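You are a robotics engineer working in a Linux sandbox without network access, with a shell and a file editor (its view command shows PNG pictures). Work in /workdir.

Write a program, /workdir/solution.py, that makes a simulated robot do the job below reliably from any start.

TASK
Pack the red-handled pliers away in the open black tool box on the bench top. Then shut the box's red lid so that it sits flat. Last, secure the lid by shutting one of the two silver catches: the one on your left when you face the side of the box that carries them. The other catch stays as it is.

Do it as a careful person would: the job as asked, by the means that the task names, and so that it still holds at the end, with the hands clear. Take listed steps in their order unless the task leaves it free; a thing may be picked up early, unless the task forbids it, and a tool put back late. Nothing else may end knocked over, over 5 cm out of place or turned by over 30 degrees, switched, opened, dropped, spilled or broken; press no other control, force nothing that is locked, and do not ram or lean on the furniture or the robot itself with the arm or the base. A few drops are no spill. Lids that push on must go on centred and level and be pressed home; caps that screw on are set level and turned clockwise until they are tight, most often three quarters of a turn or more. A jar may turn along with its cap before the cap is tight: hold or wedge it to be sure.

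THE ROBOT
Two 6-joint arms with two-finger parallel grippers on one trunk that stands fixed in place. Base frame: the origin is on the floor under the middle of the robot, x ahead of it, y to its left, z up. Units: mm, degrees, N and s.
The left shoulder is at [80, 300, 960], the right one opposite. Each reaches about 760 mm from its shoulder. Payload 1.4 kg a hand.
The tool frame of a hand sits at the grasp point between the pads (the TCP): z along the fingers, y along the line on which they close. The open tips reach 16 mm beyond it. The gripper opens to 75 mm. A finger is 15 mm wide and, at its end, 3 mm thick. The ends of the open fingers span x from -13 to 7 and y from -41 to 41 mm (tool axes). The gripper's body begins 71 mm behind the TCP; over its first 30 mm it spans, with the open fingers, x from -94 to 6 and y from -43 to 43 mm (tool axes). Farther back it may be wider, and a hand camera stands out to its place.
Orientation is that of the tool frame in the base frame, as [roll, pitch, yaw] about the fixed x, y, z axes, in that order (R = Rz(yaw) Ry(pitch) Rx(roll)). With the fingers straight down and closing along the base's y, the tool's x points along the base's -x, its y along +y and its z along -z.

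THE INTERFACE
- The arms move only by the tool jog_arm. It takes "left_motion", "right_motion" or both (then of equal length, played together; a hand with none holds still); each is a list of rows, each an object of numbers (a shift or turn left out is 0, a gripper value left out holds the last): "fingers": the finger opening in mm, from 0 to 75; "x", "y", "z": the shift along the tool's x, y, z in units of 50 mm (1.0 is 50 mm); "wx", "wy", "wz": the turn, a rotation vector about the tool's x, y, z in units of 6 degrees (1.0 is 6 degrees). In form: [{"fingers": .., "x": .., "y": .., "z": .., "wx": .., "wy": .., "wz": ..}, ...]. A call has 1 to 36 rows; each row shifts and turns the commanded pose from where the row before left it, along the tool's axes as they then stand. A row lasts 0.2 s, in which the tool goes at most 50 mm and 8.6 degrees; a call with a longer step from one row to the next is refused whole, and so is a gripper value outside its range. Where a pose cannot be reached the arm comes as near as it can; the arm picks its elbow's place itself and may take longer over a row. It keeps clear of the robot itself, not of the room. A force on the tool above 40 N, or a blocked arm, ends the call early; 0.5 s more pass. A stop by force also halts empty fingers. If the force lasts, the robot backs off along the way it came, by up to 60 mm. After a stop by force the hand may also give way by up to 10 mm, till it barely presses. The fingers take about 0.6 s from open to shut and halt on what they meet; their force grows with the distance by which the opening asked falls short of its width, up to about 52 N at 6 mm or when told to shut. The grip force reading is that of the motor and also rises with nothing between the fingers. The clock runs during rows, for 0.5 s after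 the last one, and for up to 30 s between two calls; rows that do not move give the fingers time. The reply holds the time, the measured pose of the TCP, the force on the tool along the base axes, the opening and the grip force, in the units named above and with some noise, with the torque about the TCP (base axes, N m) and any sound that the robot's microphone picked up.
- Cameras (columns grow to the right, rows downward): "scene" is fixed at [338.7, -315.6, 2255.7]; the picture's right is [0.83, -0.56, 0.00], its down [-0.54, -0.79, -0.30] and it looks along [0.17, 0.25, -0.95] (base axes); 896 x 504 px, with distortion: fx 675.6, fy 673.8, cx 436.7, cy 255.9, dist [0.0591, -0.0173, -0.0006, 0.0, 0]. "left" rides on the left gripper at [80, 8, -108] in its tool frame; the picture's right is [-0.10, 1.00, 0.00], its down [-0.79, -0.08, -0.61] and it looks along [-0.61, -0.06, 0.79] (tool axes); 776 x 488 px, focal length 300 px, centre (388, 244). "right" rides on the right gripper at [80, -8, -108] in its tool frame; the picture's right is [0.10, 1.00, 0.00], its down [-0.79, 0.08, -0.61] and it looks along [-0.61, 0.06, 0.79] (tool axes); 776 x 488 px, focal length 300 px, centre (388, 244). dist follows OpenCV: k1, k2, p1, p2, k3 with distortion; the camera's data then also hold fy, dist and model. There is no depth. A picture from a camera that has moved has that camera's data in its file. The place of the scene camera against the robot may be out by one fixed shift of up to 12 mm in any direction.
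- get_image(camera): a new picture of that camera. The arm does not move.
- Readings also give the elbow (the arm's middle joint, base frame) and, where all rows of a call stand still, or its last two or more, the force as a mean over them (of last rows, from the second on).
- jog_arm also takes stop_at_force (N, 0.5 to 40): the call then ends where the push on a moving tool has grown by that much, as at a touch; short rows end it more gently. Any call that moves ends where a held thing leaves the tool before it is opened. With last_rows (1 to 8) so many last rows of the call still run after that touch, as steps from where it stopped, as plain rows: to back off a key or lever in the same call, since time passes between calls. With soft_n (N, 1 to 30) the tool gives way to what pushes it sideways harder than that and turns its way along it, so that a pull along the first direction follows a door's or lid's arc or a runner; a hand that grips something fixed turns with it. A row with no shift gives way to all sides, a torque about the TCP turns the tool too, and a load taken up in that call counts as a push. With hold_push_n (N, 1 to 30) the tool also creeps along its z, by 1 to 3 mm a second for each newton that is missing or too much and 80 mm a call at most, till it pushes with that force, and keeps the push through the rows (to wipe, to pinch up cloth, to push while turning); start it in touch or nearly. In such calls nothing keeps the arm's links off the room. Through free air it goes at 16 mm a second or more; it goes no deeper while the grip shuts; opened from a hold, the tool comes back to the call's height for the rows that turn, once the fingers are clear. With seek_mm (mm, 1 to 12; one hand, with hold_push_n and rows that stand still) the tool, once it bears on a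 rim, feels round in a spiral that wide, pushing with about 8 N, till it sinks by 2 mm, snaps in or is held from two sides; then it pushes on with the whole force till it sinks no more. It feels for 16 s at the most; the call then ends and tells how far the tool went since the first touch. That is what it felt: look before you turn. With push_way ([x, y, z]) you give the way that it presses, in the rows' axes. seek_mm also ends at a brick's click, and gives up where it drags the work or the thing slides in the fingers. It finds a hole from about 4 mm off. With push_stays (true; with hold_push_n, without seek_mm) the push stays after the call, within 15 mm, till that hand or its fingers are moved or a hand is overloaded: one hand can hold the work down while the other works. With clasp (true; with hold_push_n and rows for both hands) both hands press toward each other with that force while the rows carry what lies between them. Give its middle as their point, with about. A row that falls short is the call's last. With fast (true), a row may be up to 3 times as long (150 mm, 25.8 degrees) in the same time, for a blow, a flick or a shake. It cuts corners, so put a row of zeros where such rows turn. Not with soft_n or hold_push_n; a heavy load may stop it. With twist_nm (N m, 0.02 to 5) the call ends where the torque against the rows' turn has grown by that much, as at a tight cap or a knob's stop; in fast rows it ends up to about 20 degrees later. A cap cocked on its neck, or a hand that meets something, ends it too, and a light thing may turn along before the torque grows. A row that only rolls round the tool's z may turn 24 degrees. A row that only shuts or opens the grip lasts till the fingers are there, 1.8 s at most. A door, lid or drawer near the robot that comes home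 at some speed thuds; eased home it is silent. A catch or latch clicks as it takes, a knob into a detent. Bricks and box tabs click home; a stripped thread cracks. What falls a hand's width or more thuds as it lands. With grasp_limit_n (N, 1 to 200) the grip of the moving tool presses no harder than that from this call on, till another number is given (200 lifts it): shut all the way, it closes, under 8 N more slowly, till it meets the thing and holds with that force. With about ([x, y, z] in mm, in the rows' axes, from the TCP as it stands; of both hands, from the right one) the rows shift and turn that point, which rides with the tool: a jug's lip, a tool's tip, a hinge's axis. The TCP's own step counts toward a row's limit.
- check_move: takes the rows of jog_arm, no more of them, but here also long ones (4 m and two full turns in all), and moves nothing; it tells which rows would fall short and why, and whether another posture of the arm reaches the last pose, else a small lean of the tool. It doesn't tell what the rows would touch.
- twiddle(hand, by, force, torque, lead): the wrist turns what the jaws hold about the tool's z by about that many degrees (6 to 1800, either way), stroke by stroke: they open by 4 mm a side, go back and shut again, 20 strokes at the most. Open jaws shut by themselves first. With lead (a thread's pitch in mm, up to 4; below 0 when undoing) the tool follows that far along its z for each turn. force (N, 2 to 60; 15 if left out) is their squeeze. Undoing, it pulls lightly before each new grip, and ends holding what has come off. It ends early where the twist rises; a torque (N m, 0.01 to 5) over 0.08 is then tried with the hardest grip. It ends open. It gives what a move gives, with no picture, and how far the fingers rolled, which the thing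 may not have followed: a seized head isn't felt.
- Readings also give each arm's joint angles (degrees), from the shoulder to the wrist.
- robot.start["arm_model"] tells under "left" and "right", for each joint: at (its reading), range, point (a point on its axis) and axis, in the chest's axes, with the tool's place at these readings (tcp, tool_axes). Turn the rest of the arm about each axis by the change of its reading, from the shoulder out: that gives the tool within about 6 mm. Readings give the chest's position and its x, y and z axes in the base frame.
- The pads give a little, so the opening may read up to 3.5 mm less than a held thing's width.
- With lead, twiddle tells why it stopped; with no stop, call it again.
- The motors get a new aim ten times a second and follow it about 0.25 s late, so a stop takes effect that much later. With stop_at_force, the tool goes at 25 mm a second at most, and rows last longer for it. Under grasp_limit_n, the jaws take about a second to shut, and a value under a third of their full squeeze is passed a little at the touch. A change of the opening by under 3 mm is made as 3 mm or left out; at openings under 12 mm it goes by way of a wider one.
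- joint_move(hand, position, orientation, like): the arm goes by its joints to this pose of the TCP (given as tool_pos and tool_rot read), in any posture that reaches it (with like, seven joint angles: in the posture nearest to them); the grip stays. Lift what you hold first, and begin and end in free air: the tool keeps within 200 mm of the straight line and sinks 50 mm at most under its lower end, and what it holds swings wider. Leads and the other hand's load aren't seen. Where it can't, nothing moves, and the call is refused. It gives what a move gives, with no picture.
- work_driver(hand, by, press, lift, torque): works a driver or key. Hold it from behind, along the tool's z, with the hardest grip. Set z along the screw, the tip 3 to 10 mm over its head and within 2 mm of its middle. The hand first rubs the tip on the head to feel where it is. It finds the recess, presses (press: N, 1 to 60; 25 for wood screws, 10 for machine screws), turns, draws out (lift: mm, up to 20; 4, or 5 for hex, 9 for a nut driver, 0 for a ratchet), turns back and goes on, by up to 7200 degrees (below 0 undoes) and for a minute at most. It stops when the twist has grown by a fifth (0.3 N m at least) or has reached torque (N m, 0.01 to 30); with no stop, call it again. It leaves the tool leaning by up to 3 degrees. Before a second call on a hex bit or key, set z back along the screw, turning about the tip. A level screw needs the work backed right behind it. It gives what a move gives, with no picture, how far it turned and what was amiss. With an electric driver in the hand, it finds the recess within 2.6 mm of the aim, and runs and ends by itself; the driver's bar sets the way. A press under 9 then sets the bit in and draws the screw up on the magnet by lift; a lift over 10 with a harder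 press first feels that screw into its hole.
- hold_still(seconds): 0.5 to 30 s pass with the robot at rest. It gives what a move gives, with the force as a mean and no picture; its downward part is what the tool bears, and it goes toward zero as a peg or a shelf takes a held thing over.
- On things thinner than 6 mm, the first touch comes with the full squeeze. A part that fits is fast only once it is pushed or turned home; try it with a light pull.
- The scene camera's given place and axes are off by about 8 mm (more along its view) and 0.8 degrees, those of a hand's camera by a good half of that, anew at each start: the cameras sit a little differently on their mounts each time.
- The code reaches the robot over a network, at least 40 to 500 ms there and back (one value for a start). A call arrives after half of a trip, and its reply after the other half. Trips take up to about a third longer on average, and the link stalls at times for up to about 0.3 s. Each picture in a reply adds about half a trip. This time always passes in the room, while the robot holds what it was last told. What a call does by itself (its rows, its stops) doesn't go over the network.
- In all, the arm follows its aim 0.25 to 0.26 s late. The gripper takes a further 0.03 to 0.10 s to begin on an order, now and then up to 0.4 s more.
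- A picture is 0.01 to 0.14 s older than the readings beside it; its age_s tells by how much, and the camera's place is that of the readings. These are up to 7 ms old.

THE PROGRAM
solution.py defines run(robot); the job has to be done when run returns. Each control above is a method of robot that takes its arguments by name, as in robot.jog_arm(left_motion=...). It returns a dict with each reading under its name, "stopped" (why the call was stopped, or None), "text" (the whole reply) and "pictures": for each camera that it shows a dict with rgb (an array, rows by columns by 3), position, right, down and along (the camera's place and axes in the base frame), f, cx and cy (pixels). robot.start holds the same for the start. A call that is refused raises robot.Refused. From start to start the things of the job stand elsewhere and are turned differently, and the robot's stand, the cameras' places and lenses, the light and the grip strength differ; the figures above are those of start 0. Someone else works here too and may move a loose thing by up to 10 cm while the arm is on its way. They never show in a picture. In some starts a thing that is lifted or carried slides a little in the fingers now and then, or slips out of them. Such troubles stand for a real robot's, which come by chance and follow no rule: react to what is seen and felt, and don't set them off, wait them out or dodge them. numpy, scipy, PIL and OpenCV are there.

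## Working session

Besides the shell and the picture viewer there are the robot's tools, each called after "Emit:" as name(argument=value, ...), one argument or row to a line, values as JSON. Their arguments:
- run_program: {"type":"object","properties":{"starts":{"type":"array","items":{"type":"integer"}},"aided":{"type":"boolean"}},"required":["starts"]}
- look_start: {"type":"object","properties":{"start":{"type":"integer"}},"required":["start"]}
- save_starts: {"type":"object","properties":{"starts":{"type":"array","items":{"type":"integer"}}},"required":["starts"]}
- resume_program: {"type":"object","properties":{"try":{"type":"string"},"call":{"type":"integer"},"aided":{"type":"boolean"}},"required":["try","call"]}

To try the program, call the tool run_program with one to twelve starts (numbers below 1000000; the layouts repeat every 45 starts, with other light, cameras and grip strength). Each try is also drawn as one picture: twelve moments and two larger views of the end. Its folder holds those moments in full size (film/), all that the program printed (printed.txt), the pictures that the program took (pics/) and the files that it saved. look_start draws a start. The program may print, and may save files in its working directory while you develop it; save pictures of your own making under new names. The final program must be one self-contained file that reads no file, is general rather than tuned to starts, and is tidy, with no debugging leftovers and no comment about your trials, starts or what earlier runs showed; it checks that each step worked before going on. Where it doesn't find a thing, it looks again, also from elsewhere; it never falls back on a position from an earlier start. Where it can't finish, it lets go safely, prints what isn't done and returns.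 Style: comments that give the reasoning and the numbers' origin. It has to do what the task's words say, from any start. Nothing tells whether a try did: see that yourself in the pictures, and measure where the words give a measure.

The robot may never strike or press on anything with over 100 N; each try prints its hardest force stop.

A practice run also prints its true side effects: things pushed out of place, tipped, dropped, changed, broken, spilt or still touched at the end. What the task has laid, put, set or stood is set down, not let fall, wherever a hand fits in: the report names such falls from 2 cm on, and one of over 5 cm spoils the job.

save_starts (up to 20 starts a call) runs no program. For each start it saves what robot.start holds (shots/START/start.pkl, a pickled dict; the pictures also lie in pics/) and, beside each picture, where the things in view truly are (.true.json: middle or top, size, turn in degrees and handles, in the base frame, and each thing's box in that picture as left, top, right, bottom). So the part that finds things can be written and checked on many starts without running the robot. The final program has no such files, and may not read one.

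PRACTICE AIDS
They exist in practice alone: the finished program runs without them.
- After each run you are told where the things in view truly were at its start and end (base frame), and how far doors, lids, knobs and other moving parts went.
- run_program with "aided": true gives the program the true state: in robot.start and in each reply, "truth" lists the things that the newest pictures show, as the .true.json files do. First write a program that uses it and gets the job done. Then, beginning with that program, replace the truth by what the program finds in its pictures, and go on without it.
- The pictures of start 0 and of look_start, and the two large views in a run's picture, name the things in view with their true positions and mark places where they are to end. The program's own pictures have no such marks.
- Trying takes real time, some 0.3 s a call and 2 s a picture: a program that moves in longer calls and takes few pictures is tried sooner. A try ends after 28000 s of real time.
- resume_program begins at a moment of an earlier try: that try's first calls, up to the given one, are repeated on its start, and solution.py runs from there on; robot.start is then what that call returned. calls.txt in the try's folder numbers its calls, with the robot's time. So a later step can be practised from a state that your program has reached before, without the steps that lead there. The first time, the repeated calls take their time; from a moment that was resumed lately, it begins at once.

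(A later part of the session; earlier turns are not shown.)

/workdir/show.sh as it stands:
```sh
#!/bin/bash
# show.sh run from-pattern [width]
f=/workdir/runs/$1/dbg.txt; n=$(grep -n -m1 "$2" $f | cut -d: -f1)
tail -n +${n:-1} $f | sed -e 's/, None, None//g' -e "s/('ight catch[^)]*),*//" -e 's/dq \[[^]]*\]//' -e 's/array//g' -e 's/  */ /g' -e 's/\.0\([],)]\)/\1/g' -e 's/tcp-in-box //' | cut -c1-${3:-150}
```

Emit:
run_program(
  starts=[12,18],
  aided=true,
)

```text
start 12: the program ran to its end; ended at 187 s after 81 calls; force stops 0; side effects: none; picture: runs/017_start12/film.png
truly, at the start (base frame, mm): pliers middle [640.0, -130.0, 868.0], turned -17.0 degrees; tool box top [684.0, 144.0, 863.0], turned 0.0 degrees; tool box lid middle [683.0, 319.0, 1078.0], turned to 105.0 degrees (shut 0.0, open 105.0); tool box left catch middle [573.0, 0.0, 939.0], turned to 90.0 degrees (shut 0.0, open 90.0); oily hose clamp middle [630.0, -426.0, 866.0], turned 0.0 degrees; rubber mallet middle [600.0, 500.0, 889.0], turned -80.0 degrees; oily hose clamp middle [630.0, -556.0, 866.0], turned 0.0 degrees; tool box middle [684.0, 144.0, 921.0], turned 0.0 degrees; greasy bearing middle [550.0, -700.0, 866.0], turned 0.0 degrees
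truly, at the end (base frame, mm): pliers middle [640.0, -130.0, 868.0], turned -17.0 degrees; tool box lid middle [673.0, 144.0, 1026.0], turned to -0.0 degrees (shut 0.0, open 105.0); tool box left catch middle [562.0, 27.0, 986.0], turned to 0.0 degrees (shut 0.0, open 90.0); tool box middle [673.0, 148.0, 921.0], turned 0.0 degrees; tool box right catch middle [786.0, 5.0, 939.0], turned to 90.0 degrees (shut 0.0, open 90.0); rubber mallet middle [600.0, 500.0, 889.0], turned -80.0 degrees; oily hose clamp middle [630.0, -426.0, 866.0], turned 0.0 degrees
truly, parts that move: tool box lid turns from 0 (shut) to 105 (open) degrees: 105 at the start, -0 to 105 on the way, -0 at the end; tool box left catch turns from 0 (shut) to 90 (open) degrees: 90 at the start, -0 to 90 on the way, 0 at the end; tool box right catch turns from 0 (shut) to 90 (open) degrees: 90 at the start, 90 to 90 on the way, 90 at the end

start 18: the program ran to its end; ended at 192 s after 72 calls; force stops 0; side effects: none; picture: runs/017_start18/film.png
truly, at the start (base frame, mm): pliers middle [685.0, -256.0, 868.0], turned -80.0 degrees; tool box top [681.0, 66.0, 863.0], turned -31.0 degrees; tool box lid middle [771.0, 217.0, 1078.0], turned to 105.0 degrees (shut 0.0, open 105.0); tool box left catch middle [512.0, 1.0, 939.0], turned to 90.0 degrees (shut 0.0, open 90.0); rubber mallet middle [650.0, 500.0, 889.0], turned -80.0 degrees; oily hose clamp middle [680.0, -426.0, 866.0], turned 0.0 degrees; tool box right catch middle [704.0, -114.0, 939.0], turned to 90.0 degrees (shut 0.0, open 90.0); tool box middle [681.0, 66.0, 921.0], turned -31.0 degrees; oily hose clamp middle [680.0, -556.0, 866.0], turned 0.0 degrees; greasy bearing middle [600.0, -700.0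, 866.0], turned 0.0 degrees
truly, at the end (base frame, mm): pliers middle [685.0, -256.0, 868.0], turned -80.0 degrees; tool box lid middle [678.0, 64.0, 1026.0], turned to -0.0 degrees (shut 0.0, open 105.0); tool box left catch middle [522.0, 19.0, 985.0], turned to 3.6 degrees (shut 0.0, open 90.0); tool box middle [680.0, 67.0, 921.0], turned -31.0 degrees; tool box right catch middle [704.0, -113.0, 939.0], turned to 90.0 degrees (shut 0.0, open 90.0); rubber mallet middle [650.0, 500.0, 889.0], turned -80.0 degrees
truly, parts that move: tool box lid turns from 0 (shut) to 105 (open) degrees: 105 at the start, -0 to 105 on the way, -0 at the end; tool box left catch turns from 0 (shut) to 90 (open) degrees: 90 at the start, 2.6 to 90 on the way, 3.6 at the end; tool box right catch turns from 0 (shut) to 90 (open) degrees: 90 at the start, 90 to 90 on the way, 90 at the end
```

```bash
cd /workdir && for s in 12 18; do ./show.sh 017_start$s "steady" 260 | grep -E "PUSH right|truth|STOP|DRAG|KEPT|look" | grep -v "None \['stops so far" | sed -e 's/pliers@[^x]*x//' -e 's/, (\[[^]]*\])) tries/) tries/' | cut -c1-170; echo; done
```

```text
 #36 look right False (41, 74) tries 15 box [683.8 156.9 1.5] moved [0. 0. 0.] [ 1.5 0.1 -0.1 -1.4 1.8 1.3]
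 #41 truth  lid=9.0 catch=90.0 ol box@[684, 144, 921]/0.0/0
 #44 truth  lid=2.6 catch=90.0 ol box@[684, 144, 921]/0.0/0
 #45 left STOP/TEXT None ['heard: thud']
 #46 truth  lid=-0.0 catch=90.0 ol box@[673, 147, 921]/0.0/0
 #51 look left True (87, 154) tries 1 box [683.5 157.3 1.5] moved [ 2.7 -0.1 2.3] [-1. 0.3 0.2 0.6 0.4 0.1]
 #51 truth  lid=-0.0 catch=90.0 ol box@[673, 147, 921]/0.0/0
 #55 truth  lid=-0.0 catch=90.0 ol box@[673, 147, 921]/0.0/0
 #57 look right True (62, 88) tries 1 box [683.5 157.2 1.5] moved [ 1.4 -1.4 0.4] [ 1.4 0.1 -0.1 -1.4 2. 1.4]
 #65 truth  lid=-0.0 catch=7.7 ol box@[673, 147, 921]/0.0/0
 KEPT 65
 PUSH right 0 t=161.5 (([-111.4, -130.7, 156.1]), ([-4.6, -2.1, 0.3])) (([-128.5, -9.5, 183.2]), ([0. , 1.5, 6.4]))
 PUSH right 5 t=166.1 (([-113. , -123.4, 157.4]), ([ 7. , -4.8, 1.1])) (([-130.1, -10.4, 180.8]), ([ 0.6, 3.8, 13.8]))
 #68 truth  lid=-0.0 catch=2.7 ol box@[673, 147, 921]/0.0/0
 #70 right STOP/TEXT None ['heard: click']
 PUSH right 10 t=170.5 (([-114. , -118.7, 158.5]), ([ 2.7, -12.3, -0.1])) (([-131.4, -11.2, 178.6]), ([-0.9, 7.2, 16.4]))
 #71 truth  lid=-0.0 catch=-0.0 ol box@[673, 147, 921]/0.0/0
 PUSH right 14 t=174.8 (([-114.8, -117.1, 158.8]), ([ 5.8, -16.2, 0.5])) (([-132.4, -11.4, 175. ]), ([-0.8, 7.3, 19.7]))
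 #74 truth  lid=-0.0 catch=-0.0 ol box@[673, 147, 921]/0.0/0
 #75 left STOP/TEXT stopped in row 5 (left hand): the arm was blocked (hand on something outside); the commanded pose is now the measured one ['stops so far: 1']
 PUSH right 18 t=177.6 (([-113.9, -121.6, 157.9]), ([ 1.8, -0.5, -0.3])) (([-122. , -11.4, 186.3]), ([-1.1, 0.1, 2.4]))
 #76 truth  lid=-0.0 catch=-0.0 ol box@[673, 148, 921]/0.0/0
 #81 truth  lid=-0.0 catch=0.0 ol box@[673, 148, 921]/0.0/0

 #28 look right False (30, 74) tries 8 box [669.8 70.7 -30.8] moved [0. 0. 0.] [ 0. -0. 0.7 2.7 -0.2 1.4]
 #33 truth  lid=10.1 catch=90.0 ol box@[681, 66, 921]/-31.0/0
 #36 truth  lid=2.4 catch=90.0 ol box@[681, 66, 921]/-31.0/0
 #37 left STOP/TEXT None ['heard: thud']
 #38 truth  lid=-0.0 catch=90.0 ol box@[680, 67, 921]/-31.0/0
 #43 look left True (116, 140) tries 1 box [669.7 70.9 -30.8] moved [ 0.3 0.2 -0.4] [-0.3 0.2 0.9 2.5 1.6 1.2]
 #43 truth  lid=-0.0 catch=90.0 ol box@[680, 67, 921]/-31.0/0
 #47 truth  lid=-0.0 catch=90.0 ol box@[680, 67, 921]/-31.0/0
 #49 look right True (47, 58) tries 1 box [669.7 70.7 -30.7] moved [-0.6 2.2 -1.9] [ 0.1 0.3 0.2 3.3 -0.4 1.3]
 #59 truth  lid=-0.0 catch=3.2 ol box@[680, 67, 921]/-31.0/0
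 KEPT 59
 PUSH right 0 t=167.0 (([-109.8, -130.7, 153.1]), ([-1.8, -6.1, 0.5])) (([-125.2, -2.3, 181.6]), ([-4.8, -0. , 3.2]))
 PUSH right 5 t=172.5 (([-110.9, -129.2, 153.8]), ([-0.7, -8.3, -1.6])) (([-126.8, -3.3, 178.1]), ([-1.5, 4.3, 13.4]))
 #62 truth  lid=-0.0 catch=2.8 ol box@[680, 67, 921]/-31.0/0
 PUSH right 10 t=177.5 (([-112.1, -128.7, 154.2]), ([ 0.5, -9.2, -2. ])) (([-127.7, -4.2, 175.3]), ([-1.6, 6.2, 17.1]))
 #65 truth  lid=-0.0 catch=2.6 ol box@[680, 67, 921]/-31.0/0
 #66 left STOP/TEXT stopped in row 5 (left hand): the arm was blocked (hand on something outside); the commanded pose is now the measured one ['stops so far: 1']
 PUSH right 14 t=181.0 (([-108.7, -130.4, 153.2]), ([ 0.4, -1.7, -0.6])) (([-120.7, -4.4, 185.6]), ([0.4, 1.1, 2.1]))
 #67 truth  lid=-0.0 catch=3.5 ol box@[680, 67, 921]/-31.0/0
 #72 truth  lid=-0.0 catch=3.6 ol box@[680, 67, 921]/-31.0/0
```

```bash
cd /workdir && ls && wc -l src/*.py && cat src/1_geom.py
```

```text
build.sh
dev
pics
runs
shots
show.sh
solution.py
src
start0
summ.py
summ2.py
  262 src/1_geom.py
  252 src/2_vision.py
  184 src/3_rig.py
   76 src/4_sight.py
  119 src/5_moves.py
   63 src/7_lid.py
  956 total
import cv2
import numpy as np
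from scipy import ndimage
from scipy.spatial.transform import Rotation


class Trouble(Exception):
    """A step cannot be finished; the text says what is wrong."""


# ---------------------------------------------------------------- geometry
# Poses are 4 x 4 matrices in mm, angles are degrees. All of these helpers take
# stacks of values, so that a planner can judge thousands of poses at once.

def shift(x=0.0, y=0.0, z=0.0):
    xyz = np.stack(np.broadcast_arrays(x, y, z), -1)
    pose = np.tile(np.eye(4), xyz.shape[:-1] + (1, 1))
    pose[..., :3, 3] = xyz
    return pose


def turn(axis, degrees):
    angle = np.radians(degrees)
    j, k = {'x': (1, 2), 'y': (2, 0), 'z': (0, 1)}[axis]
    pose = np.tile(np.eye(4), np.shape(angle) + (1, 1))
    pose[..., j, j] = pose[..., k, k] = np.cos(angle)
    pose[..., k, j], pose[..., j, k] = np.sin(angle), -np.sin(angle)
    return pose


def displacement(d):
    """The pose for six numbers: a shift and a rotation vector."""
    d = np.asarray(d, float)
    pose = shift(d[..., 0], d[..., 1], d[..., 2])
    rotation = Rotation.from_rotvec(d[..., 3:].reshape(-1, 3), degrees=True)
    pose[..., :3, :3] = rotation.as_matrix().reshape(d.shape[:-1] + (3, 3))
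    return pose


def difference(a, b):
    """The displacement that leads from pose a to pose b, in a's axes."""
    step = inverse(a) @ b
    return np.concatenate([step[..., :3, 3], Rotation.from_matrix(step[..., :3, :3]).as_rotvec(degrees=True)], -1)


def inverse(pose):
    return np.linalg.inv(pose)


def carry(pose, points):
    """Points (n x 3) of a frame, as seen from outside that frame."""
    return np.asarray(points) @ np.swapaxes(pose[..., :3, :3], -1, -2) + pose[..., None, :3, 3]


def length(v):
    return np.linalg.norm(v, axis=-1)


def unit(v):
    return v / (length(v)[..., None] + 1e-9)


def least(*values):
    return np.min(np.broadcast_arrays(*values), axis=0)


def slopes(function, x, step=0.05):
    """Numerical derivatives of a function, one for each entry of x, in the last axis."""
    base = function(x)
    return np.stack([(function(x + e) - base) / step for e in np.eye(len(x)) * step], -1)


def maximise(score, low, high, count=250, rounds=10):
    """Search a box of parameters: sample it, then resample ever closer round the best."""
    rng = np.random.default_rng(0)
    low, high = np.array(low, float), np.array(high, float)
    x = np.vstack([(low + high) / 2, rng.uniform(low, high, (count * 5, len(low)))])
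    value = np.concatenate([score(part) for part in np.array_split(x, 5)])
    for i in range(rounds):
        best = np.argsort(-value)[:16]
        spread = 0.12 * 0.7 ** i * (high - low) * rng.normal(size=(count, len(low)))
        new = np.clip(x[rng.choice(best, count)] + spread, low, high)
        x, value = np.vstack([x[best], new]), np.concatenate([value[best], score(new)])
    return x[value.argmax()], value.max()


# ---------------------------------------------------------------- the arms
# Link lengths and joint ranges are those of robot.start["arm_model"], without
# its idle third entry. The left arm is the mirror image of the right one.

SIDE = {'left': 1, 'right': -1}
OTHER = {'left': 'right', 'right': 'left'}
JOINT_LOW = np.array([-148, -88, 2, -88, 2, -118.0])
JOINT_HIGH = np.array([173, 118, 175, 88, 178, 118.0])
UPPER_ARM, FOREARM, FOREARM_ANGLE = 264.0, np.hypot(245, 60), np.degrees(np.arctan2(60, 245))
WRIST_TO_TCP = shift(44, 0, 166.3)
STIFFNESS = np.array([80, 80, 80, 10, 10, 10.0])    # N m/rad, from the joints' give under a known push
OPEN = 75.0
DOWN = turn('y', 180)                               # fingers down, camera toward the robot
TIP, TIP_RADIUS = shift(z=11), 5.0                  # the shut fingers' end, taken as a ball


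def links(hand, q):
    """The frames of the forearm's end, the wrist and the tool for joint angles q."""
    q, s = np.moveaxis(np.asarray(q, float), -1, 0), -SIDE[hand]
    forearm = (shift(60, 300 * SIDE[hand], 960) @ turn('z', s * q[0]) @ shift(x=20) @ turn('y', q[1])
               @ shift(z=UPPER_ARM) @ turn('y', q[2] - 90) @ shift(245, 0, 60))
    wrist = forearm @ turn('y', q[3] + 90) @ shift(z=74)
    return forearm, wrist, wrist @ turn('x', s * (q[4] - 90)) @ turn('z', s * q[5]) @ WRIST_TO_TCP


def tool_pose(hand, q):
    return links(hand, q)[2]


def joints(hand, tool):
    """Joint angles for a tool pose, and the room left to the arm's limits (about mm; below 0: none)."""
    s = -SIDE[hand]
    wrist = shift(-60, -300 * SIDE[hand], -960) @ tool @ inverse(WRIST_TO_TCP)
    heading = np.degrees(np.arctan2(wrist[..., 1, 3], wrist[..., 0, 3]))
    wrist = turn('z', -heading) @ wrist
    pitch = np.arctan2(wrist[..., 0, 2], wrist[..., 2, 2])
    rest = turn('y', -np.degrees(pitch)) @ wrist
    ahead, up = wrist[..., 0, 3] - 20 - 74 * np.sin(pitch), wrist[..., 2, 3] - 74 * np.cos(pitch)
    span = np.hypot(ahead, up)
    bend = np.arccos(np.clip((span ** 2 - UPPER_ARM ** 2 - FOREARM ** 2) / (2 * UPPER_ARM * FOREARM), -1, 1))
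    q2 = np.degrees(np.arctan2(ahead, up) - np.arctan2(FOREARM * np.sin(bend), UPPER_ARM + FOREARM * np.cos(bend)))
    q3 = np.degrees(bend) + FOREARM_ANGLE
    q4 = (np.degrees(pitch) - q2 - q3 + 180) % 360 - 180
    q5 = 90 + s * np.degrees(np.arctan2(-rest[..., 1, 2], rest[..., 2, 2]))
    q6 = s * np.degrees(np.arctan2(-rest[..., 0, 1], rest[..., 0, 0]))
    q = np.stack([s * heading, q2, q3, q4, q5, q6], -1)
    # The last 5 mm of stretch already leave the elbow 16 degrees of bend.
    return q, least(4 * (UPPER_ARM + FOREARM - span), joint_room(q))


def joint_room(q):
    """A degree counts as 3 mm; 3 degrees are kept for the joints' unknown offsets."""
    return 3 * (np.minimum(q - JOINT_LOW, JOINT_HIGH - q).min(-1) - 3)


def give(hand, q, force):
    """How far beyond q the soft joints must be aimed for the TCP to push with this force."""
    here, there = tool_pose(hand, q)[..., None, :3, 3], tool_pose(hand, np.asarray(q)[..., None, :] + 0.05 * np.eye(6))[..., :3, 3]
    return np.degrees((there - here) @ force / (1000 * np.radians(0.05)) / STIFFNESS)


def hand_parts(hand, opening):
    """The hand as convex groups of balls (x, y, z, radius), from its data sheet and its side views."""
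    sections = [(13, -6, 4, 4), (0, -10, 4, 6), (-15, -22, 3, 9), (-30, -40, 1, 13), (-45, -60, -2, 18), (-60, -76, -6, 24)]
    fingers = [[(x, side * (opening + thick) / 2, z, thick / 2)
                for z, back, front, thick in sections for x in np.linspace(back, front, 2 if z > -20 else 3)]
               for side in (-1, 1)]
    rail = [(x, y, -80, 14) for x in (-80, -44, -8) for y in (-36, 0, 36)]
    motors = [(-44, 0, z, 32) for z in (-112, -145, -178)] + [(-82, 0, -100, 16)]
    camera = [(86, 8 * SIDE[hand], -116, 18)] + [(x, 6 * SIDE[hand], -115, 7) for x in (10, 35, 58)]
    return [np.array(part, float) for part in fingers + [rail, motors, camera]]


WRIST_BALLS = np.array([(-58, 0, 0, 34), (-80, 0, 0, 34), (0, 0, -74, 42), (-40, 0, -45, 28)], float)
FOREARM_BALLS = np.array([(-x, 0, 0, 36) for x in (50, 100, 150, 200, 250)], float)
# Which of an arm's balls count, where part of the hand is meant to touch something.
ALL, BEYOND_FINGERS = np.arange(56), np.arange(30, 56)
BEYOND_TIPS = np.setdiff1d(ALL, np.r_[0:6, 15:21])


def arm_parts(hand, q, opening):
    """The arm as convex groups of balls in the base frame: (centres, radii) for each group."""
    forearm, wrist, tool = links(hand, q)
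    groups = [(tool, part) for part in hand_parts(hand, opening)] + [(wrist, WRIST_BALLS), (forearm, FOREARM_BALLS)]
    return [(carry(frame, part[:, :3]), part[:, 3]) for frame, part in groups]


def arm_balls(hand, q, opening):
    centres, radii = zip(*arm_parts(hand, q, opening))
    return np.concatenate(centres, -2), np.concatenate(radii)


# ---------------------------------------------------------------- the things
# Sizes were measured in calibrated pictures. The box's frame has its origin on the
# bench under its middle, x along the box away from the robot and y toward the hinge.

BENCH = 856.0
BOX_FLOOR, RIM, LID_TOP = 3.0, 123.0, 178.0
HINGE, LID_OPEN = (106.0, RIM), 105.0
BAR_HEIGHT, BAR_WIDTH = 212.0, 15.0                 # the carry bar on the shut lid, from x = -76 to 76
# The catches are on the -y side. Facing that side one looks along +y, with -x on one's left.
LEFT_CATCH, RIGHT_CATCH, CATCH_OPEN = -112.0, 112.0, 90.0


def lid_frame(angle):
    """Carries points of the shut lid to where they are at this opening angle."""
    return shift(0, *HINGE) @ turn('x', -angle) @ inverse(shift(0, *HINGE))


def catch_frame(x, angle):
    """Origin on the pivot; the plate runs 70 mm along z, with its outer face at y = -15."""
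    return shift(x, -108, 91) @ turn('x', angle)


# The pliers' frame has x toward the head, y across the handles, and its origin at their middle.
PLIERS_HEIGHT = 8.0                                 # of that origin, when they lie flat
PLIERS_BALLS = np.array([(x, side * y, 0, 7) for x, y in ((-80, 20), (-50, 21), (-20, 19), (8, 15)) for side in (-1, 1)]
                        + [(30, 0, 0, 14), (55, 0, 0, 12), (78, 0, 0, 9)], float)


def pliers_width(x):
    return np.interp(x, [-86, -40, -10, 12, 32, 70, 86], [53, 54, 50, 44, 24, 24, 13])


# ---------------------------------------------------------------- clearance
# An obstacle is a block: (frame, low corner, high corner).

def block_distance(points, frame, low, high):
    low, high = np.array(low, np.float32), np.array(high, np.float32)
    local = carry(inverse(frame).astype(np.float32), points)
    x, y, z = (np.abs(local[..., i] - (low[i] + high[i]) / 2) - (high[i] - low[i]) / 2 for i in range(3))
    outside = np.sqrt(np.maximum(x, 0) ** 2 + np.maximum(y, 0) ** 2 + np.maximum(z, 0) ** 2)
    return outside + np.minimum(np.maximum(np.maximum(x, y), z), 0)


def clearance(balls, blocks, which=slice(None)):
    centres, radii = balls[0][..., which, :].astype(np.float32), balls[1][which]
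    return least(*[(block_distance(centres, *block) - radii).min(-1) for block in blocks])


def bench_block(layer=0):
    return [(np.eye(4), (470, -1200, 700), (1300, 1200, BENCH + layer))]


def room_blocks(box):
    """The robot's trunk and mast, and room kept free for what else stands on the bench."""
    base = np.eye(4)
    return [(base, (-150, -450, 0), (150, 450, 890)), (base, (-150, -60, 0), (40, 60, 2000)),
            (base, (870, -1200, BENCH), (1300, 1200, 1120)), (base, (380, 590, BENCH), (900, 1200, 1010)),
            (base, (470, -1200, BENCH), (900, -680, 1120)), (box, (-260, 104, 0), (400, 600, 62))]


def body_blocks(box):
    return [(box, (-200, -104, 0), (-196, 104, RIM)), (box, (196, -104, 0), (200, 104, RIM)),
            (box, (-200, -104, 0), (200, -100, RIM)), (box, (-200, 100, 0), (200, 104, RIM))]


def lid_block(box, angle):
    return [(box @ lid_frame(angle), (-200, -104, RIM), (200, 104, LID_TOP))]


def lid_fittings(box, angle):
    """The carry bar, and the keepers and lip on the lid's free edge."""
    frame = box @ lid_frame(angle)
    return [(frame, (-76, -8, LID_TOP), (76, 8, BAR_HEIGHT + 8)), (frame, (-132, -120, RIM), (132, -104, RIM + 16))]


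def catch_block(box, x, angle=CATCH_OPEN):
    return [(box @ catch_frame(x, angle), (-18, -15, 0), (18, 1, 70))]


def arm_blocks(hand, q):
    forearm, wrist, tool = links(hand, q)
    return [(tool, (-30, -45, -30), (8, 45, 16)), (tool, (-94, -62, -100), (8, 62, -30)),
            (tool, (-76, -32, -210), (-12, 32, -100)), (tool, (0, -26, -134), (104, 26, -98)),
            (wrist, (-114, -40, -116), (42, 40, 34)), (forearm, (-290, -40, -60), (40, 40, 40))]
```

```bash
cd /workdir && cat src/2_vision.py src/3_rig.py
```

```text
# ---------------------------------------------------------------- pictures

DARK, RED, GREY = 0, 1, 2


def given_pose(picture):
    pose = shift(*picture['position'])
    axes = np.column_stack([picture['right'], picture['down'], picture['along']])
    pose[:3, :3] = Rotation.from_matrix(axes).as_matrix()
    return pose


class View:
    """A picture, with maps of its darkness, redness and greyness and of where the robot hides things."""

    def __init__(self, picture):
        self.given = given_pose(picture)
        self.pose = self.given
        self.focal = np.array([picture['f'], picture.get('fy', picture['f'])], float)
        self.centre = np.array([picture['cx'], picture['cy']], float)
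        self.distortion = np.array(picture.get('dist', np.zeros(5)), float)
        self.rgb = cv2.GaussianBlur(np.asarray(picture['rgb'], np.float32), (0, 0), 0.7)
        red, green, blue = np.moveaxis(self.rgb, -1, 0)
        # The maps are ratios, so the exposure drops out. The wooden bench stays under
        # a redness of about 0.12; the lid and the handles lie near 0.4.
        redness = np.clip(((red - green) / (red + green + 15) - 0.12) / 0.3, 0, 1)
        self.maps = np.stack([-np.log(red + 15), redness, 2 * (blue - red) / (blue + red + 15)])
        self.hidden = np.zeros(red.shape, np.uint8)

    def pixels(self, points):
        """Pixels of points that are given in the camera's frame."""
        k1, k2, p1, p2, k3 = self.distortion
        x, y = np.moveaxis(np.clip(points[..., :2] / np.maximum(points[..., 2:], 5), -3, 3), -1, 0)
        r2 = np.minimum(x * x + y * y, 2)
        gain = 1 + k1 * r2 + k2 * r2 ** 2 + k3 * r2 ** 3
        bent = [x * gain + 2 * p1 * x * y + p2 * (r2 + 2 * x * x), y * gain + 2 * p2 * x * y + p1 * (r2 + 2 * y * y)]
        return np.stack(bent, -1) * self.focal + self.centre

    def project(self, points):
        return self.pixels(carry(inverse(self.pose), points))

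    def on_level(self, pixels, height):
        """Where the rays of these pixels meet a level plane."""
        matrix = np.array([[self.focal[0], 0, self.centre[0]], [0, self.focal[1], self.centre[1]], [0, 0, 1]])
        flat = cv2.undistortPoints(np.asarray(pixels, float).reshape(-1, 1, 2), matrix, self.distortion)[:, 0]
        rays = np.c_[flat, np.ones(len(flat))] @ self.pose[:3, :3].T
        return self.pose[:3, 3] + rays * (height - self.pose[2, 3]) / np.minimum(rays[:, 2:], -1e-3)

    def hide(self, points, margin):
        """Mark the convex hull of these points, and so many pixels round it, as hidden."""
        local = carry(inverse(self.pose), points)
        local = local[local[:, 2] > 15]
        if len(local) > 2:
            hull = cv2.convexHull(self.pixels(local).astype(np.int32))
            cv2.fillConvexPoly(self.hidden, hull, 1)
            cv2.polylines(self.hidden, [hull], True, 1, 2 * margin)

    def hide_balls(self, centres, radii, margin):
        spokes = np.vstack([np.eye(3), -np.eye(3), 0.58 * corners((-1, -1, -1), (1, 1, 1))])
        self.hide((centres[:, None] + radii[:, None, None] * spokes).reshape(-1, 3), margin)

    def shows(self, pixels):
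        rows, columns = self.hidden.shape
        inside = ((pixels > 3) & (pixels < (columns - 4, rows - 4))).all(-1)
        column, row = np.moveaxis(np.where(inside[..., None], pixels, 0).astype(int), -1, 0)
        return inside & (self.hidden[row, column] == 0)


def corners(low, high):
    return np.array([(x, y, z) for x in (low[0], high[0]) for y in (low[1], high[1]) for z in (low[2], high[2])], float)


def sample(maps, kind, pixels):
    where = [np.broadcast_to(kind, pixels.shape[:-1]), pixels[..., 1], pixels[..., 0]]
    return ndimage.map_coordinates(maps, where, order=1, mode='nearest')


def behind(eye, points, frame, low, high):
    """Which points a block hides from the eye."""
    eye, points = carry(inverse(frame), eye[None]), carry(inverse(frame), points)
    ray = points - eye + 1e-9
    a, b = (np.array(low) - eye) / ray, (np.array(high) - eye) / ray
    return np.maximum(np.minimum(a, b).max(-1), 0) < np.minimum(np.maximum(a, b).min(-1), 1)


def shell_edges(bottom, top, wider=0.0):
    """Points on the edges of the box's rounded 400 x 208 shell: (place, direction, two face normals)."""
    radius, up = 14, np.array([0, 0, 1.0])
    angles = np.radians(np.concatenate([90 * k + np.linspace(0, 90, 5) for k in range(4)]))
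    ring = np.repeat([(1, 1, 0), (-1, 1, 0), (-1, -1, 0), (1, -1, 0)], 5, 0) * (199 - radius, 103.5 + wider - radius, 0)
    ring = ring + radius * np.c_[np.cos(angles), np.sin(angles), 0 * angles] + (0, wider, 0)
    sides = unit(np.cross(np.roll(ring, -1, 0) - ring, up))
    edges = []
    for i, (a, b) in enumerate(zip(ring, np.roll(ring, -1, 0))):
        for start, end, face in ((a + bottom * up, b + bottom * up, -up), (a + top * up, b + top * up, up),
                                 (a + bottom * up, a + top * up, sides[i - 1])):
            count = int(round(length(end - start) / 10))
            edges += [(start + (end - start) * (k + 0.5) / count, unit(end - start), sides[i], face) for k in range(count)]
    return np.array(edges)


BODY_EDGES, LID_EDGES = shell_edges(1.3, RIM - 0.8), shell_edges(RIM, LID_TOP - 0.3, 1.2)
LID_EDGES = LID_EDGES[(np.abs(LID_EDGES[:, 0] - (0, -104, RIM)) > (140, 2, 2)).any(1)]     # keepers and a lip break that edge


def box_outline(eye, lid_angle):
    """The outlines of the dark body and the red lid, as seen from a point of the box's frame.

    An outline is (points, unit vectors that lead out of it, the map in which it shows)."""
    body = (np.eye(4), (-198, -102, 2), (198, 102, RIM - 2))
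    lid = (lid_frame(lid_angle), (-198, -102, RIM + 2), (198, 102, LID_TOP - 2))
    parts = []
    for edges, frame, screen, kind in ((BODY_EDGES, body[0], lid, DARK), (LID_EDGES, lid[0], body, RED)):
        points = carry(frame, edges[:, 0])
        along, face_a, face_b = np.moveaxis(edges[:, 1:] @ frame[:3, :3].T, 1, 0)
        sight = eye - points
        keep = ((face_a * sight).sum(1) * (face_b * sight).sum(1) < 0) & ~behind(eye, points, *screen)
        keep &= length(points[:, 1:] - HINGE) > 14      # there the two parts run into each other
        if kind == DARK:        # against the lid the body is no darker in every light
            keep &= ~behind(eye, eye + 3 * (points - eye), *screen)
        out = unit(np.cross(along, sight))
        out *= np.sign((out * (face_a + face_b)).sum(1))[:, None]
        parts.append((points[keep], out[keep], np.full(keep.sum(), kind)))
    return [np.concatenate(column) for column in zip(*parts)]


def pliers_outline(eye):
    """The outline of the pliers' two red handles and grey head, as seen from a point of their frame."""
    x = np.linspace(-80, 10, 16)
    y, radius = np.interp(x, [-80, -45, -10, 10], [20.3, 20.7, 18.3, 14.7]), np.interp(x, [-80, 0, 10], [6.3, 7, 7.7])
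    points, outs = [], []
    for side in (-1, 1):
        axis = np.c_[x, side * y, 0 * x]
        sight = unit(eye - axis)
        across = unit(np.cross(np.gradient(axis, axis=0), sight))
        lengthwise = np.cross(sight, across)
        for k, out in [(slice(None), across), (slice(None), -across),
                       ([0] * 3, unit(-lengthwise[0] + np.outer([-0.5, 0, 0.5], across[0]))),
                       ([-1] * 3, 0.7 * unit(lengthwise[-1] + np.outer([-0.5, 0, 0.5], across[-1])))]:
            points.append(axis[k] + out * radius[k, None])
            outs.append(unit(out))
    kinds = np.r_[np.full(sum(map(len, points)), RED), np.full(16, GREY)]
    x = np.linspace(42, 80, 8)
    for side in (-1, 1):
        near = side * eye[1] > 0        # the outline is the head's lower edge on the near side, its upper edge beyond
        points.append(np.c_[x, side * np.interp(x, [42, 65, 80], [12.5, 12, 8.5]), np.full(8, -3 if near else 3)])
        outs.append(np.tile((0, side, 0), (8, 1)))
    return np.vstack(points), np.vstack(outs), kinds


def fingers_outline(opening):
    """The outline of the fingers as their own camera sees it, in the tool's frame."""
    profile = np.array([(-46.2, 0, -45), (-15.6, 0, 3.7), (-3.9, 0, 16), (6, 0, 16), (6, 3, 16), (6, 7.2, -9.9), (6.3, 21.6, -45)])
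    pieces = [(a + (b - a) * (k + 0.5) / count, b - a)
              for a, b, count in zip(profile, profile[1:], (10, 4, 3, 3, 8, 8)) for k in range(count)]

    def outline(eye):
        points, outs = [], []
        for side in (-1, 1):
            place, along = np.moveaxis((np.array(pieces) + [(0, opening / 2, 0), (0, 0, 0)]) * (1, side, 1), 1, 0)
            points.append(place)
            outs.append(side * unit(np.cross(eye - place, along)))
        return np.vstack(points), np.vstack(outs), np.full(2 * len(pieces), DARK)

    return outline


class Match:
    """An outline fitted to a picture.

    place(d) gives the thing's pose in the camera's frame for so many parameters d, each
    expected to be 0 give or take 1. The result is d, what the edges alone tell about it
    (information), and how many of the outline's visible points found an edge."""

    def __init__(self, view, outline, place, count, width, screens=()):
        self.view, self.outline, self.place, self.screens = view, outline, place, screens
        self.d = np.zeros(count)
        self.information, self.found, self.share, self.seen = np.zeros((count, count)), 0, 0.0, 0
        if self.search(width):
            self.refine()

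    def visible(self):
        pose = self.place(self.d)
        points, out, kind = self.outline(inverse(pose)[:3, 3])
        local = carry(pose, points)
        keep = (local[:, 2] > 30) & self.view.shows(self.view.pixels(local))
        for block in self.screens:
            keep &= ~behind(self.view.pose[:3, 3], carry(self.view.pose, local), *block)
        return points[keep], out[keep], kind[keep]

    def search(self, width):
        """Coarse: the most contrast between so many mm inside the outline and as far outside."""
        points, out, kind = self.visible()
        if len(points) < 12:
            return False
        scale = self.view.focal[0] / np.median(carry(self.place(self.d), points)[:, 2])

        def best(width, centre, extent):
            maps = np.stack([cv2.GaussianBlur(m, (0, 0), np.clip(0.6 * width * scale, 1, 9)) for m in self.view.maps])

            def contrast(d):
                poses = self.place(d)
                inner, outer = (self.view.pixels(carry(poses, points + s * width * out)) for s in (-1, 1))
                step = np.clip(sample(maps, kind, inner) - sample(maps, kind, outer), -0.3, 0.6)
                return (step * np.where(kind == RED, 1.5, 1)).sum(-1) - 0.3 * (d * d).sum(-1)

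            return maximise(contrast, centre - extent, centre + extent, 200, 8)

        # A wide band finds the outline from farther off, but other things can mislead it.
        tries = best(width, self.d, 2.5), best(width, best(2.5 * width, self.d, 3)[0], 0.8)
        self.d = max(tries, key=lambda found: found[1])[0]
        return True

    def refine(self):
        """Fine: robust least squares on the strongest edge across each point of the outline."""
        for span in (9, 6, 4, 3, 3, 2):
            points, out, kind = self.visible()
            if len(points) < 12:
                return

            def at(d, where=points):
                return self.view.pixels(carry(self.place(d), where))

            pixels = at(self.d)
            normal = unit(at(self.d, points + out) - pixels)
            offset, strength = self.edges(pixels, normal, kind, span)
            slope = slopes(lambda d: (at(d) * normal).sum(-1), self.d, 0.01)
            step = 0 * self.d
            for _ in range(6):      # neighbouring points err alike, so each counts as 2 pixels uncertain
                weight = (strength > 0.15) / (1 + ((offset - slope @ step) * 3 / span) ** 2) ** 2 / 4
                self.information = slope.T @ (slope * weight[:, None])
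                step = np.linalg.solve(self.information + np.eye(len(step)), slope.T @ (weight * offset) - self.d)
            self.d = self.d + step
        hits = (strength > 0.15) & (np.abs(offset) < 1.6)
        self.found, self.seen, self.share = hits.sum(), len(hits), hits.mean()

    def edges(self, pixels, normal, kind, span):
        offsets = np.arange(-span - 1, span + 1.1, 0.5)
        values = sample(self.view.maps, kind[:, None], pixels[:, None] + offsets[:, None] * normal[:, None])
        drop, offsets = values[:, :-4] - values[:, 4:], offsets[2:-2]
        i = np.clip((drop * (1 - 0.4 * (offsets / span) ** 2)).argmax(1), 1, len(offsets) - 2)
        a, b, c = (drop[np.arange(len(i)), i + k] for k in (-1, 0, 1))
        return offsets[i] + 0.5 * np.clip((c - a) / (2 * np.maximum(2 * b - a - c, 1e-6)), -1, 1), b


def red_patches(view):
    """The pixels of each visible red patch, the largest first."""
    count, labels, stats, _ = cv2.connectedComponentsWithStats(((view.maps[RED] > 0.5) & (view.hidden == 0)).astype(np.uint8))
    order = 1 + np.argsort(-stats[1:, cv2.CC_STAT_AREA])
    return [np.argwhere(labels == k)[:, ::-1] for k in order[:12] if stats[k, cv2.CC_STAT_AREA] >= 25]


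# ---------------------------------------------------------------- what the robot knows
# The fingertips lie up to 20 mm from where the motors read them, and the cameras are not
# quite where they are said to be. One Kalman filter therefore estimates, from every picture,
# the places of the things together with the joints' offsets and the cameras' errors.

BOX, PLIERS, SCENE = slice(0, 3), slice(3, 6), slice(6, 12)
OFFSETS = {'left': slice(12, 18), 'right': slice(24, 30)}
MOUNT = {'left': slice(18, 24), 'right': slice(30, 36)}
OFFSET_SPREAD = np.array([0.7, 0.8, 1.0, 2.2, 2.2, 2.2])    # adds up to the stated 2 to 6 degrees at the hand
MOUNT_SPREAD = np.array([4.5, 4.5, 7, 0.45, 0.45, 0.45])    # a good half of the scene camera's stated errors
SCENE_SPREAD = np.array([10, 10, 14, 0.7, 0.7, 0.7])
FRICTION = np.array([0.15, 0.42, 0.38, 0.42, 0.3, 0.27])    # a little under the degrees by which each joint trails


def lying(place, height):
    """The pose of a thing that lies at place = (x, y, yaw)."""
    place = np.asarray(place, float)
    return shift(place[..., 0], place[..., 1], height) @ turn('z', place[..., 2])


def box_pose(x):
    return lying(x[BOX], BENCH)


class Belief:
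    def __init__(self, x, covariance):
        self.x, self.covariance = x, covariance

    def reset(self, part, value, spread):
        """A belief in which this part is known only so roughly, as after a thing was moved."""
        x, covariance = self.x.copy(), self.covariance.copy()
        x[part] = value
        covariance[part, :] = covariance[:, part] = 0
        covariance[part, part] = np.diag(np.square(spread))
        return Belief(x, covariance)

    def observe(self, view, outline, relative, slack, width, screens=()):
        """Match an outline whose pose in the camera's frame is relative(x), give or take slack (mm, degrees).

        Returns the match and the belief that follows from it."""
        expected = relative(self.x)
        slope = slopes(lambda x: difference(expected, relative(x)), self.x)
        root = np.linalg.cholesky(slope @ self.covariance @ slope.T + np.diag(np.repeat(slack, 3) ** 2))
        match = Match(view, outline, lambda d: expected @ displacement(d @ root.T), 6, width, screens)
        gain = self.covariance @ slope.T @ np.linalg.inv(root).T
        learnt = np.eye(6) - np.linalg.inv(np.eye(6) + match.information)
        return match, Belief(self.x + gain @ match.d, self.covariance - gain @ learnt @ gain.T)


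class Rig:
    """The robot, moved and read in true coordinates as far as the belief knows them."""

    def __init__(self, robot):
        self.robot, self.reading = robot, robot.start
        arm = np.r_[OFFSET_SPREAD, MOUNT_SPREAD]
        self.belief = Belief(np.zeros(36), np.diag(np.r_[np.ones(6), SCENE_SPREAD, arm, arm] ** 2))
        self.mount = {hand: inverse(self.read_pose(hand)) @ given_pose(robot.start['pictures'][hand]) for hand in SIDE}
        self.command = {hand: self.read_angles(hand) for hand in SIDE}
        self.lag = {hand: np.zeros(6) for hand in SIDE}
        self.bias = {hand: np.zeros(6) for hand in SIDE}

    def read_pose(self, hand):
        pose = shift(*self.reading[hand + '_tool_pos'])
        pose[:3, :3] = Rotation.from_euler('xyz', self.reading[hand + '_tool_rot'], degrees=True).as_matrix()
        return pose

    def read_angles(self, hand):
        """From the tool's pose, which is read more finely than the joints are."""
        return joints(hand, self.read_pose(hand))[0]

    def angles(self, hand):
        return self.read_angles(hand) + self.belief.x[OFFSETS[hand]]

    def tool(self, hand):
        return tool_pose(hand, self.angles(hand))

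    def opening(self, hand):
        return self.reading[hand + '_width']

    def picture(self, camera):
        """A new view, and the camera's pose as a function of the filter's state."""
        view = View(self.robot.get_image(camera=camera)['pictures'][camera])
        if camera == 'scene':
            def pose(x):
                return view.given @ displacement(x[SCENE])
        else:
            q = joints(camera, view.given @ inverse(self.mount[camera]))[0]

            def pose(x):
                return tool_pose(camera, q + x[OFFSETS[camera]]) @ self.mount[camera] @ displacement(x[MOUNT[camera]])
        view.pose, view.pose_for = pose(self.belief.x), pose
        for hand in SIDE:
            for centres, radii in arm_parts(hand, self.angles(hand), self.opening(hand))[:4 if hand == camera else None]:
                view.hide_balls(centres, radii, 6)
        return view

    def learn_mount(self, hand, views):
        """The fingers stand still in their camera's pictures, and stay dark where all else is bright at times."""
        view = View(self.robot.start['pictures'][hand])
        view.maps = np.min([view.maps] + [v.maps for v in views], 0)
        match, belief = self.belief.observe(view, fingers_outline(self.opening(hand)),
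                                            lambda x: inverse(self.mount[hand] @ displacement(x[MOUNT[hand]])), (0.4, 0.1), 2)
        if match.share > 0.8:
            self.belief = belief
        return match.share > 0.8

    def jog(self, hand, rows, **options):
        self.reading = self.robot.jog_arm(**{hand + '_motion': rows}, **options)
        done = not self.reading['stopped'] and 'out of reach' not in self.reading['text']
        for arm in [] if done else SIDE if self.reading['stopped'] else [hand]:
            self.command[arm] = self.read_angles(arm)       # a stop leaves both aims where the tools have got to
            self.lag[arm], self.bias[arm] = np.zeros(6), np.zeros(6)
        return done

    def grip(self, hand, opening, force=200):
        self.jog(hand, [{'fingers': float(opening)}, {}, {}], grasp_limit_n=force)
        return self.opening(hand)

    def aim(self, hand, commands, pace=30, **options):
        """Lead the motors through these joint angles at so many mm a row; False if the robot stopped short."""
        commands = np.vstack([self.command[hand], np.clip(commands, JOINT_LOW, JOINT_HIGH)])
        fine = resample(commands, np.linspace(0, 1, 20 * len(commands)))
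        poses = tool_pose(hand, fine)
        steps = difference(poses[:-1], poses[1:])
        cost = np.r_[0, np.cumsum(np.maximum(length(steps[:, :3]) / pace, length(steps[:, 3:]) / min(7, pace / 3)) + 1e-9)]
        count = int(cost[-1]) + 2
        marks = np.r_[0, np.linspace(0.4 / count, 1 - 0.4 / count, count), 1] * cost[-1]    # short first and last rows
        fine = resample(fine, np.interp(marks, cost, np.linspace(0, 1, len(fine))))
        poses = tool_pose(hand, fine)
        steps = difference(poses[:-1], poses[1:]) / (50, 50, 50, 6, 6, 6)
        rows = [dict(zip(('x', 'y', 'z', 'wx', 'wy', 'wz'), step.tolist())) for step in steps] + [{}]
        # The offsets change a little with the posture.
        self.belief.covariance[OFFSETS[hand], OFFSETS[hand]] += np.diag(OFFSET_SPREAD ** 2) * cost[-1] * pace / 60000
        for first in range(0, len(rows), 36):
            if not self.jog(hand, rows[first:first + 36], **options):
                return False
        self.command[hand] = commands[-1]
        return True

    def follow(self, hand, path, pace=30, push=None, **options):
        """Go through these true joint angles, leading each joint by its friction; push is a force (N) at each."""
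        commands, last = [], self.angles(hand)
        for q, force in zip(path, np.broadcast_to(np.zeros(3) if push is None else push, (len(path), 3))):
            self.lag[hand] = np.clip(self.lag[hand] + 3 * (q - last), -FRICTION, FRICTION)
            commands.append(q - self.belief.x[OFFSETS[hand]] + self.bias[hand] + self.lag[hand]
                            + (give(hand, q, force) if force.any() else 0))
            last = q
        return self.aim(hand, commands, pace, **options)

    def lean(self, hand, q, force):
        """Push with this force on what the hand rests on at joint angles q.

        The robot's own force control trims the push along the way in which the arm is softest for it."""
        near, far = (tool_pose(hand, q + give(hand, q, share * force))[:3, 3] for share in (1, 1.1))
        way = unit(far - near)
        return self.follow(hand, [q], 12, force, hold_push_n=float(np.clip(force @ way, 1, 30)),
                           push_way=(way @ tool_pose(hand, self.command[hand])[:3, :3]).tolist())

    def settle(self, hand, tool, tolerance=2.0):
        """In free air, work off what the soft joints are short of the place they were last sent to."""
        for _ in range(4):
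            miss = tool[:3, 3] - self.tool(hand)[:3, 3]
            if length(miss) < tolerance:
                break
            # The elbow sticks and then jumps by a degree, so the other joints do most of it.
            slope = slopes(lambda q: tool_pose(hand, q)[:3, 3], self.angles(hand))
            shares = slope.T * np.array([1, 1, 0.4, 3, 3, 0])[:, None]
            step = 0.9 * shares @ np.linalg.solve(slope @ shares + np.eye(3), miss)
            lag = np.clip(self.lag[hand] + 3 * step, -FRICTION, FRICTION)
            command = self.command[hand] + step + lag - self.lag[hand]
            self.bias[hand], self.lag[hand] = self.bias[hand] + step, lag
            self.aim(hand, [command], 8)

    def line(self, hand, tool, pace=10, push=None, **options):
        """Straight to a pose."""
        here = self.tool(hand)
        poses = here @ displacement(np.linspace(0, 1, 9)[1:, None] * difference(here, tool))
        return self.follow(hand, joints(hand, poses)[0], pace, push, **options)


def resample(points, shares):
    return np.stack([np.interp(shares, np.linspace(0, 1, len(points)), column) for column in points.T], -1)
```

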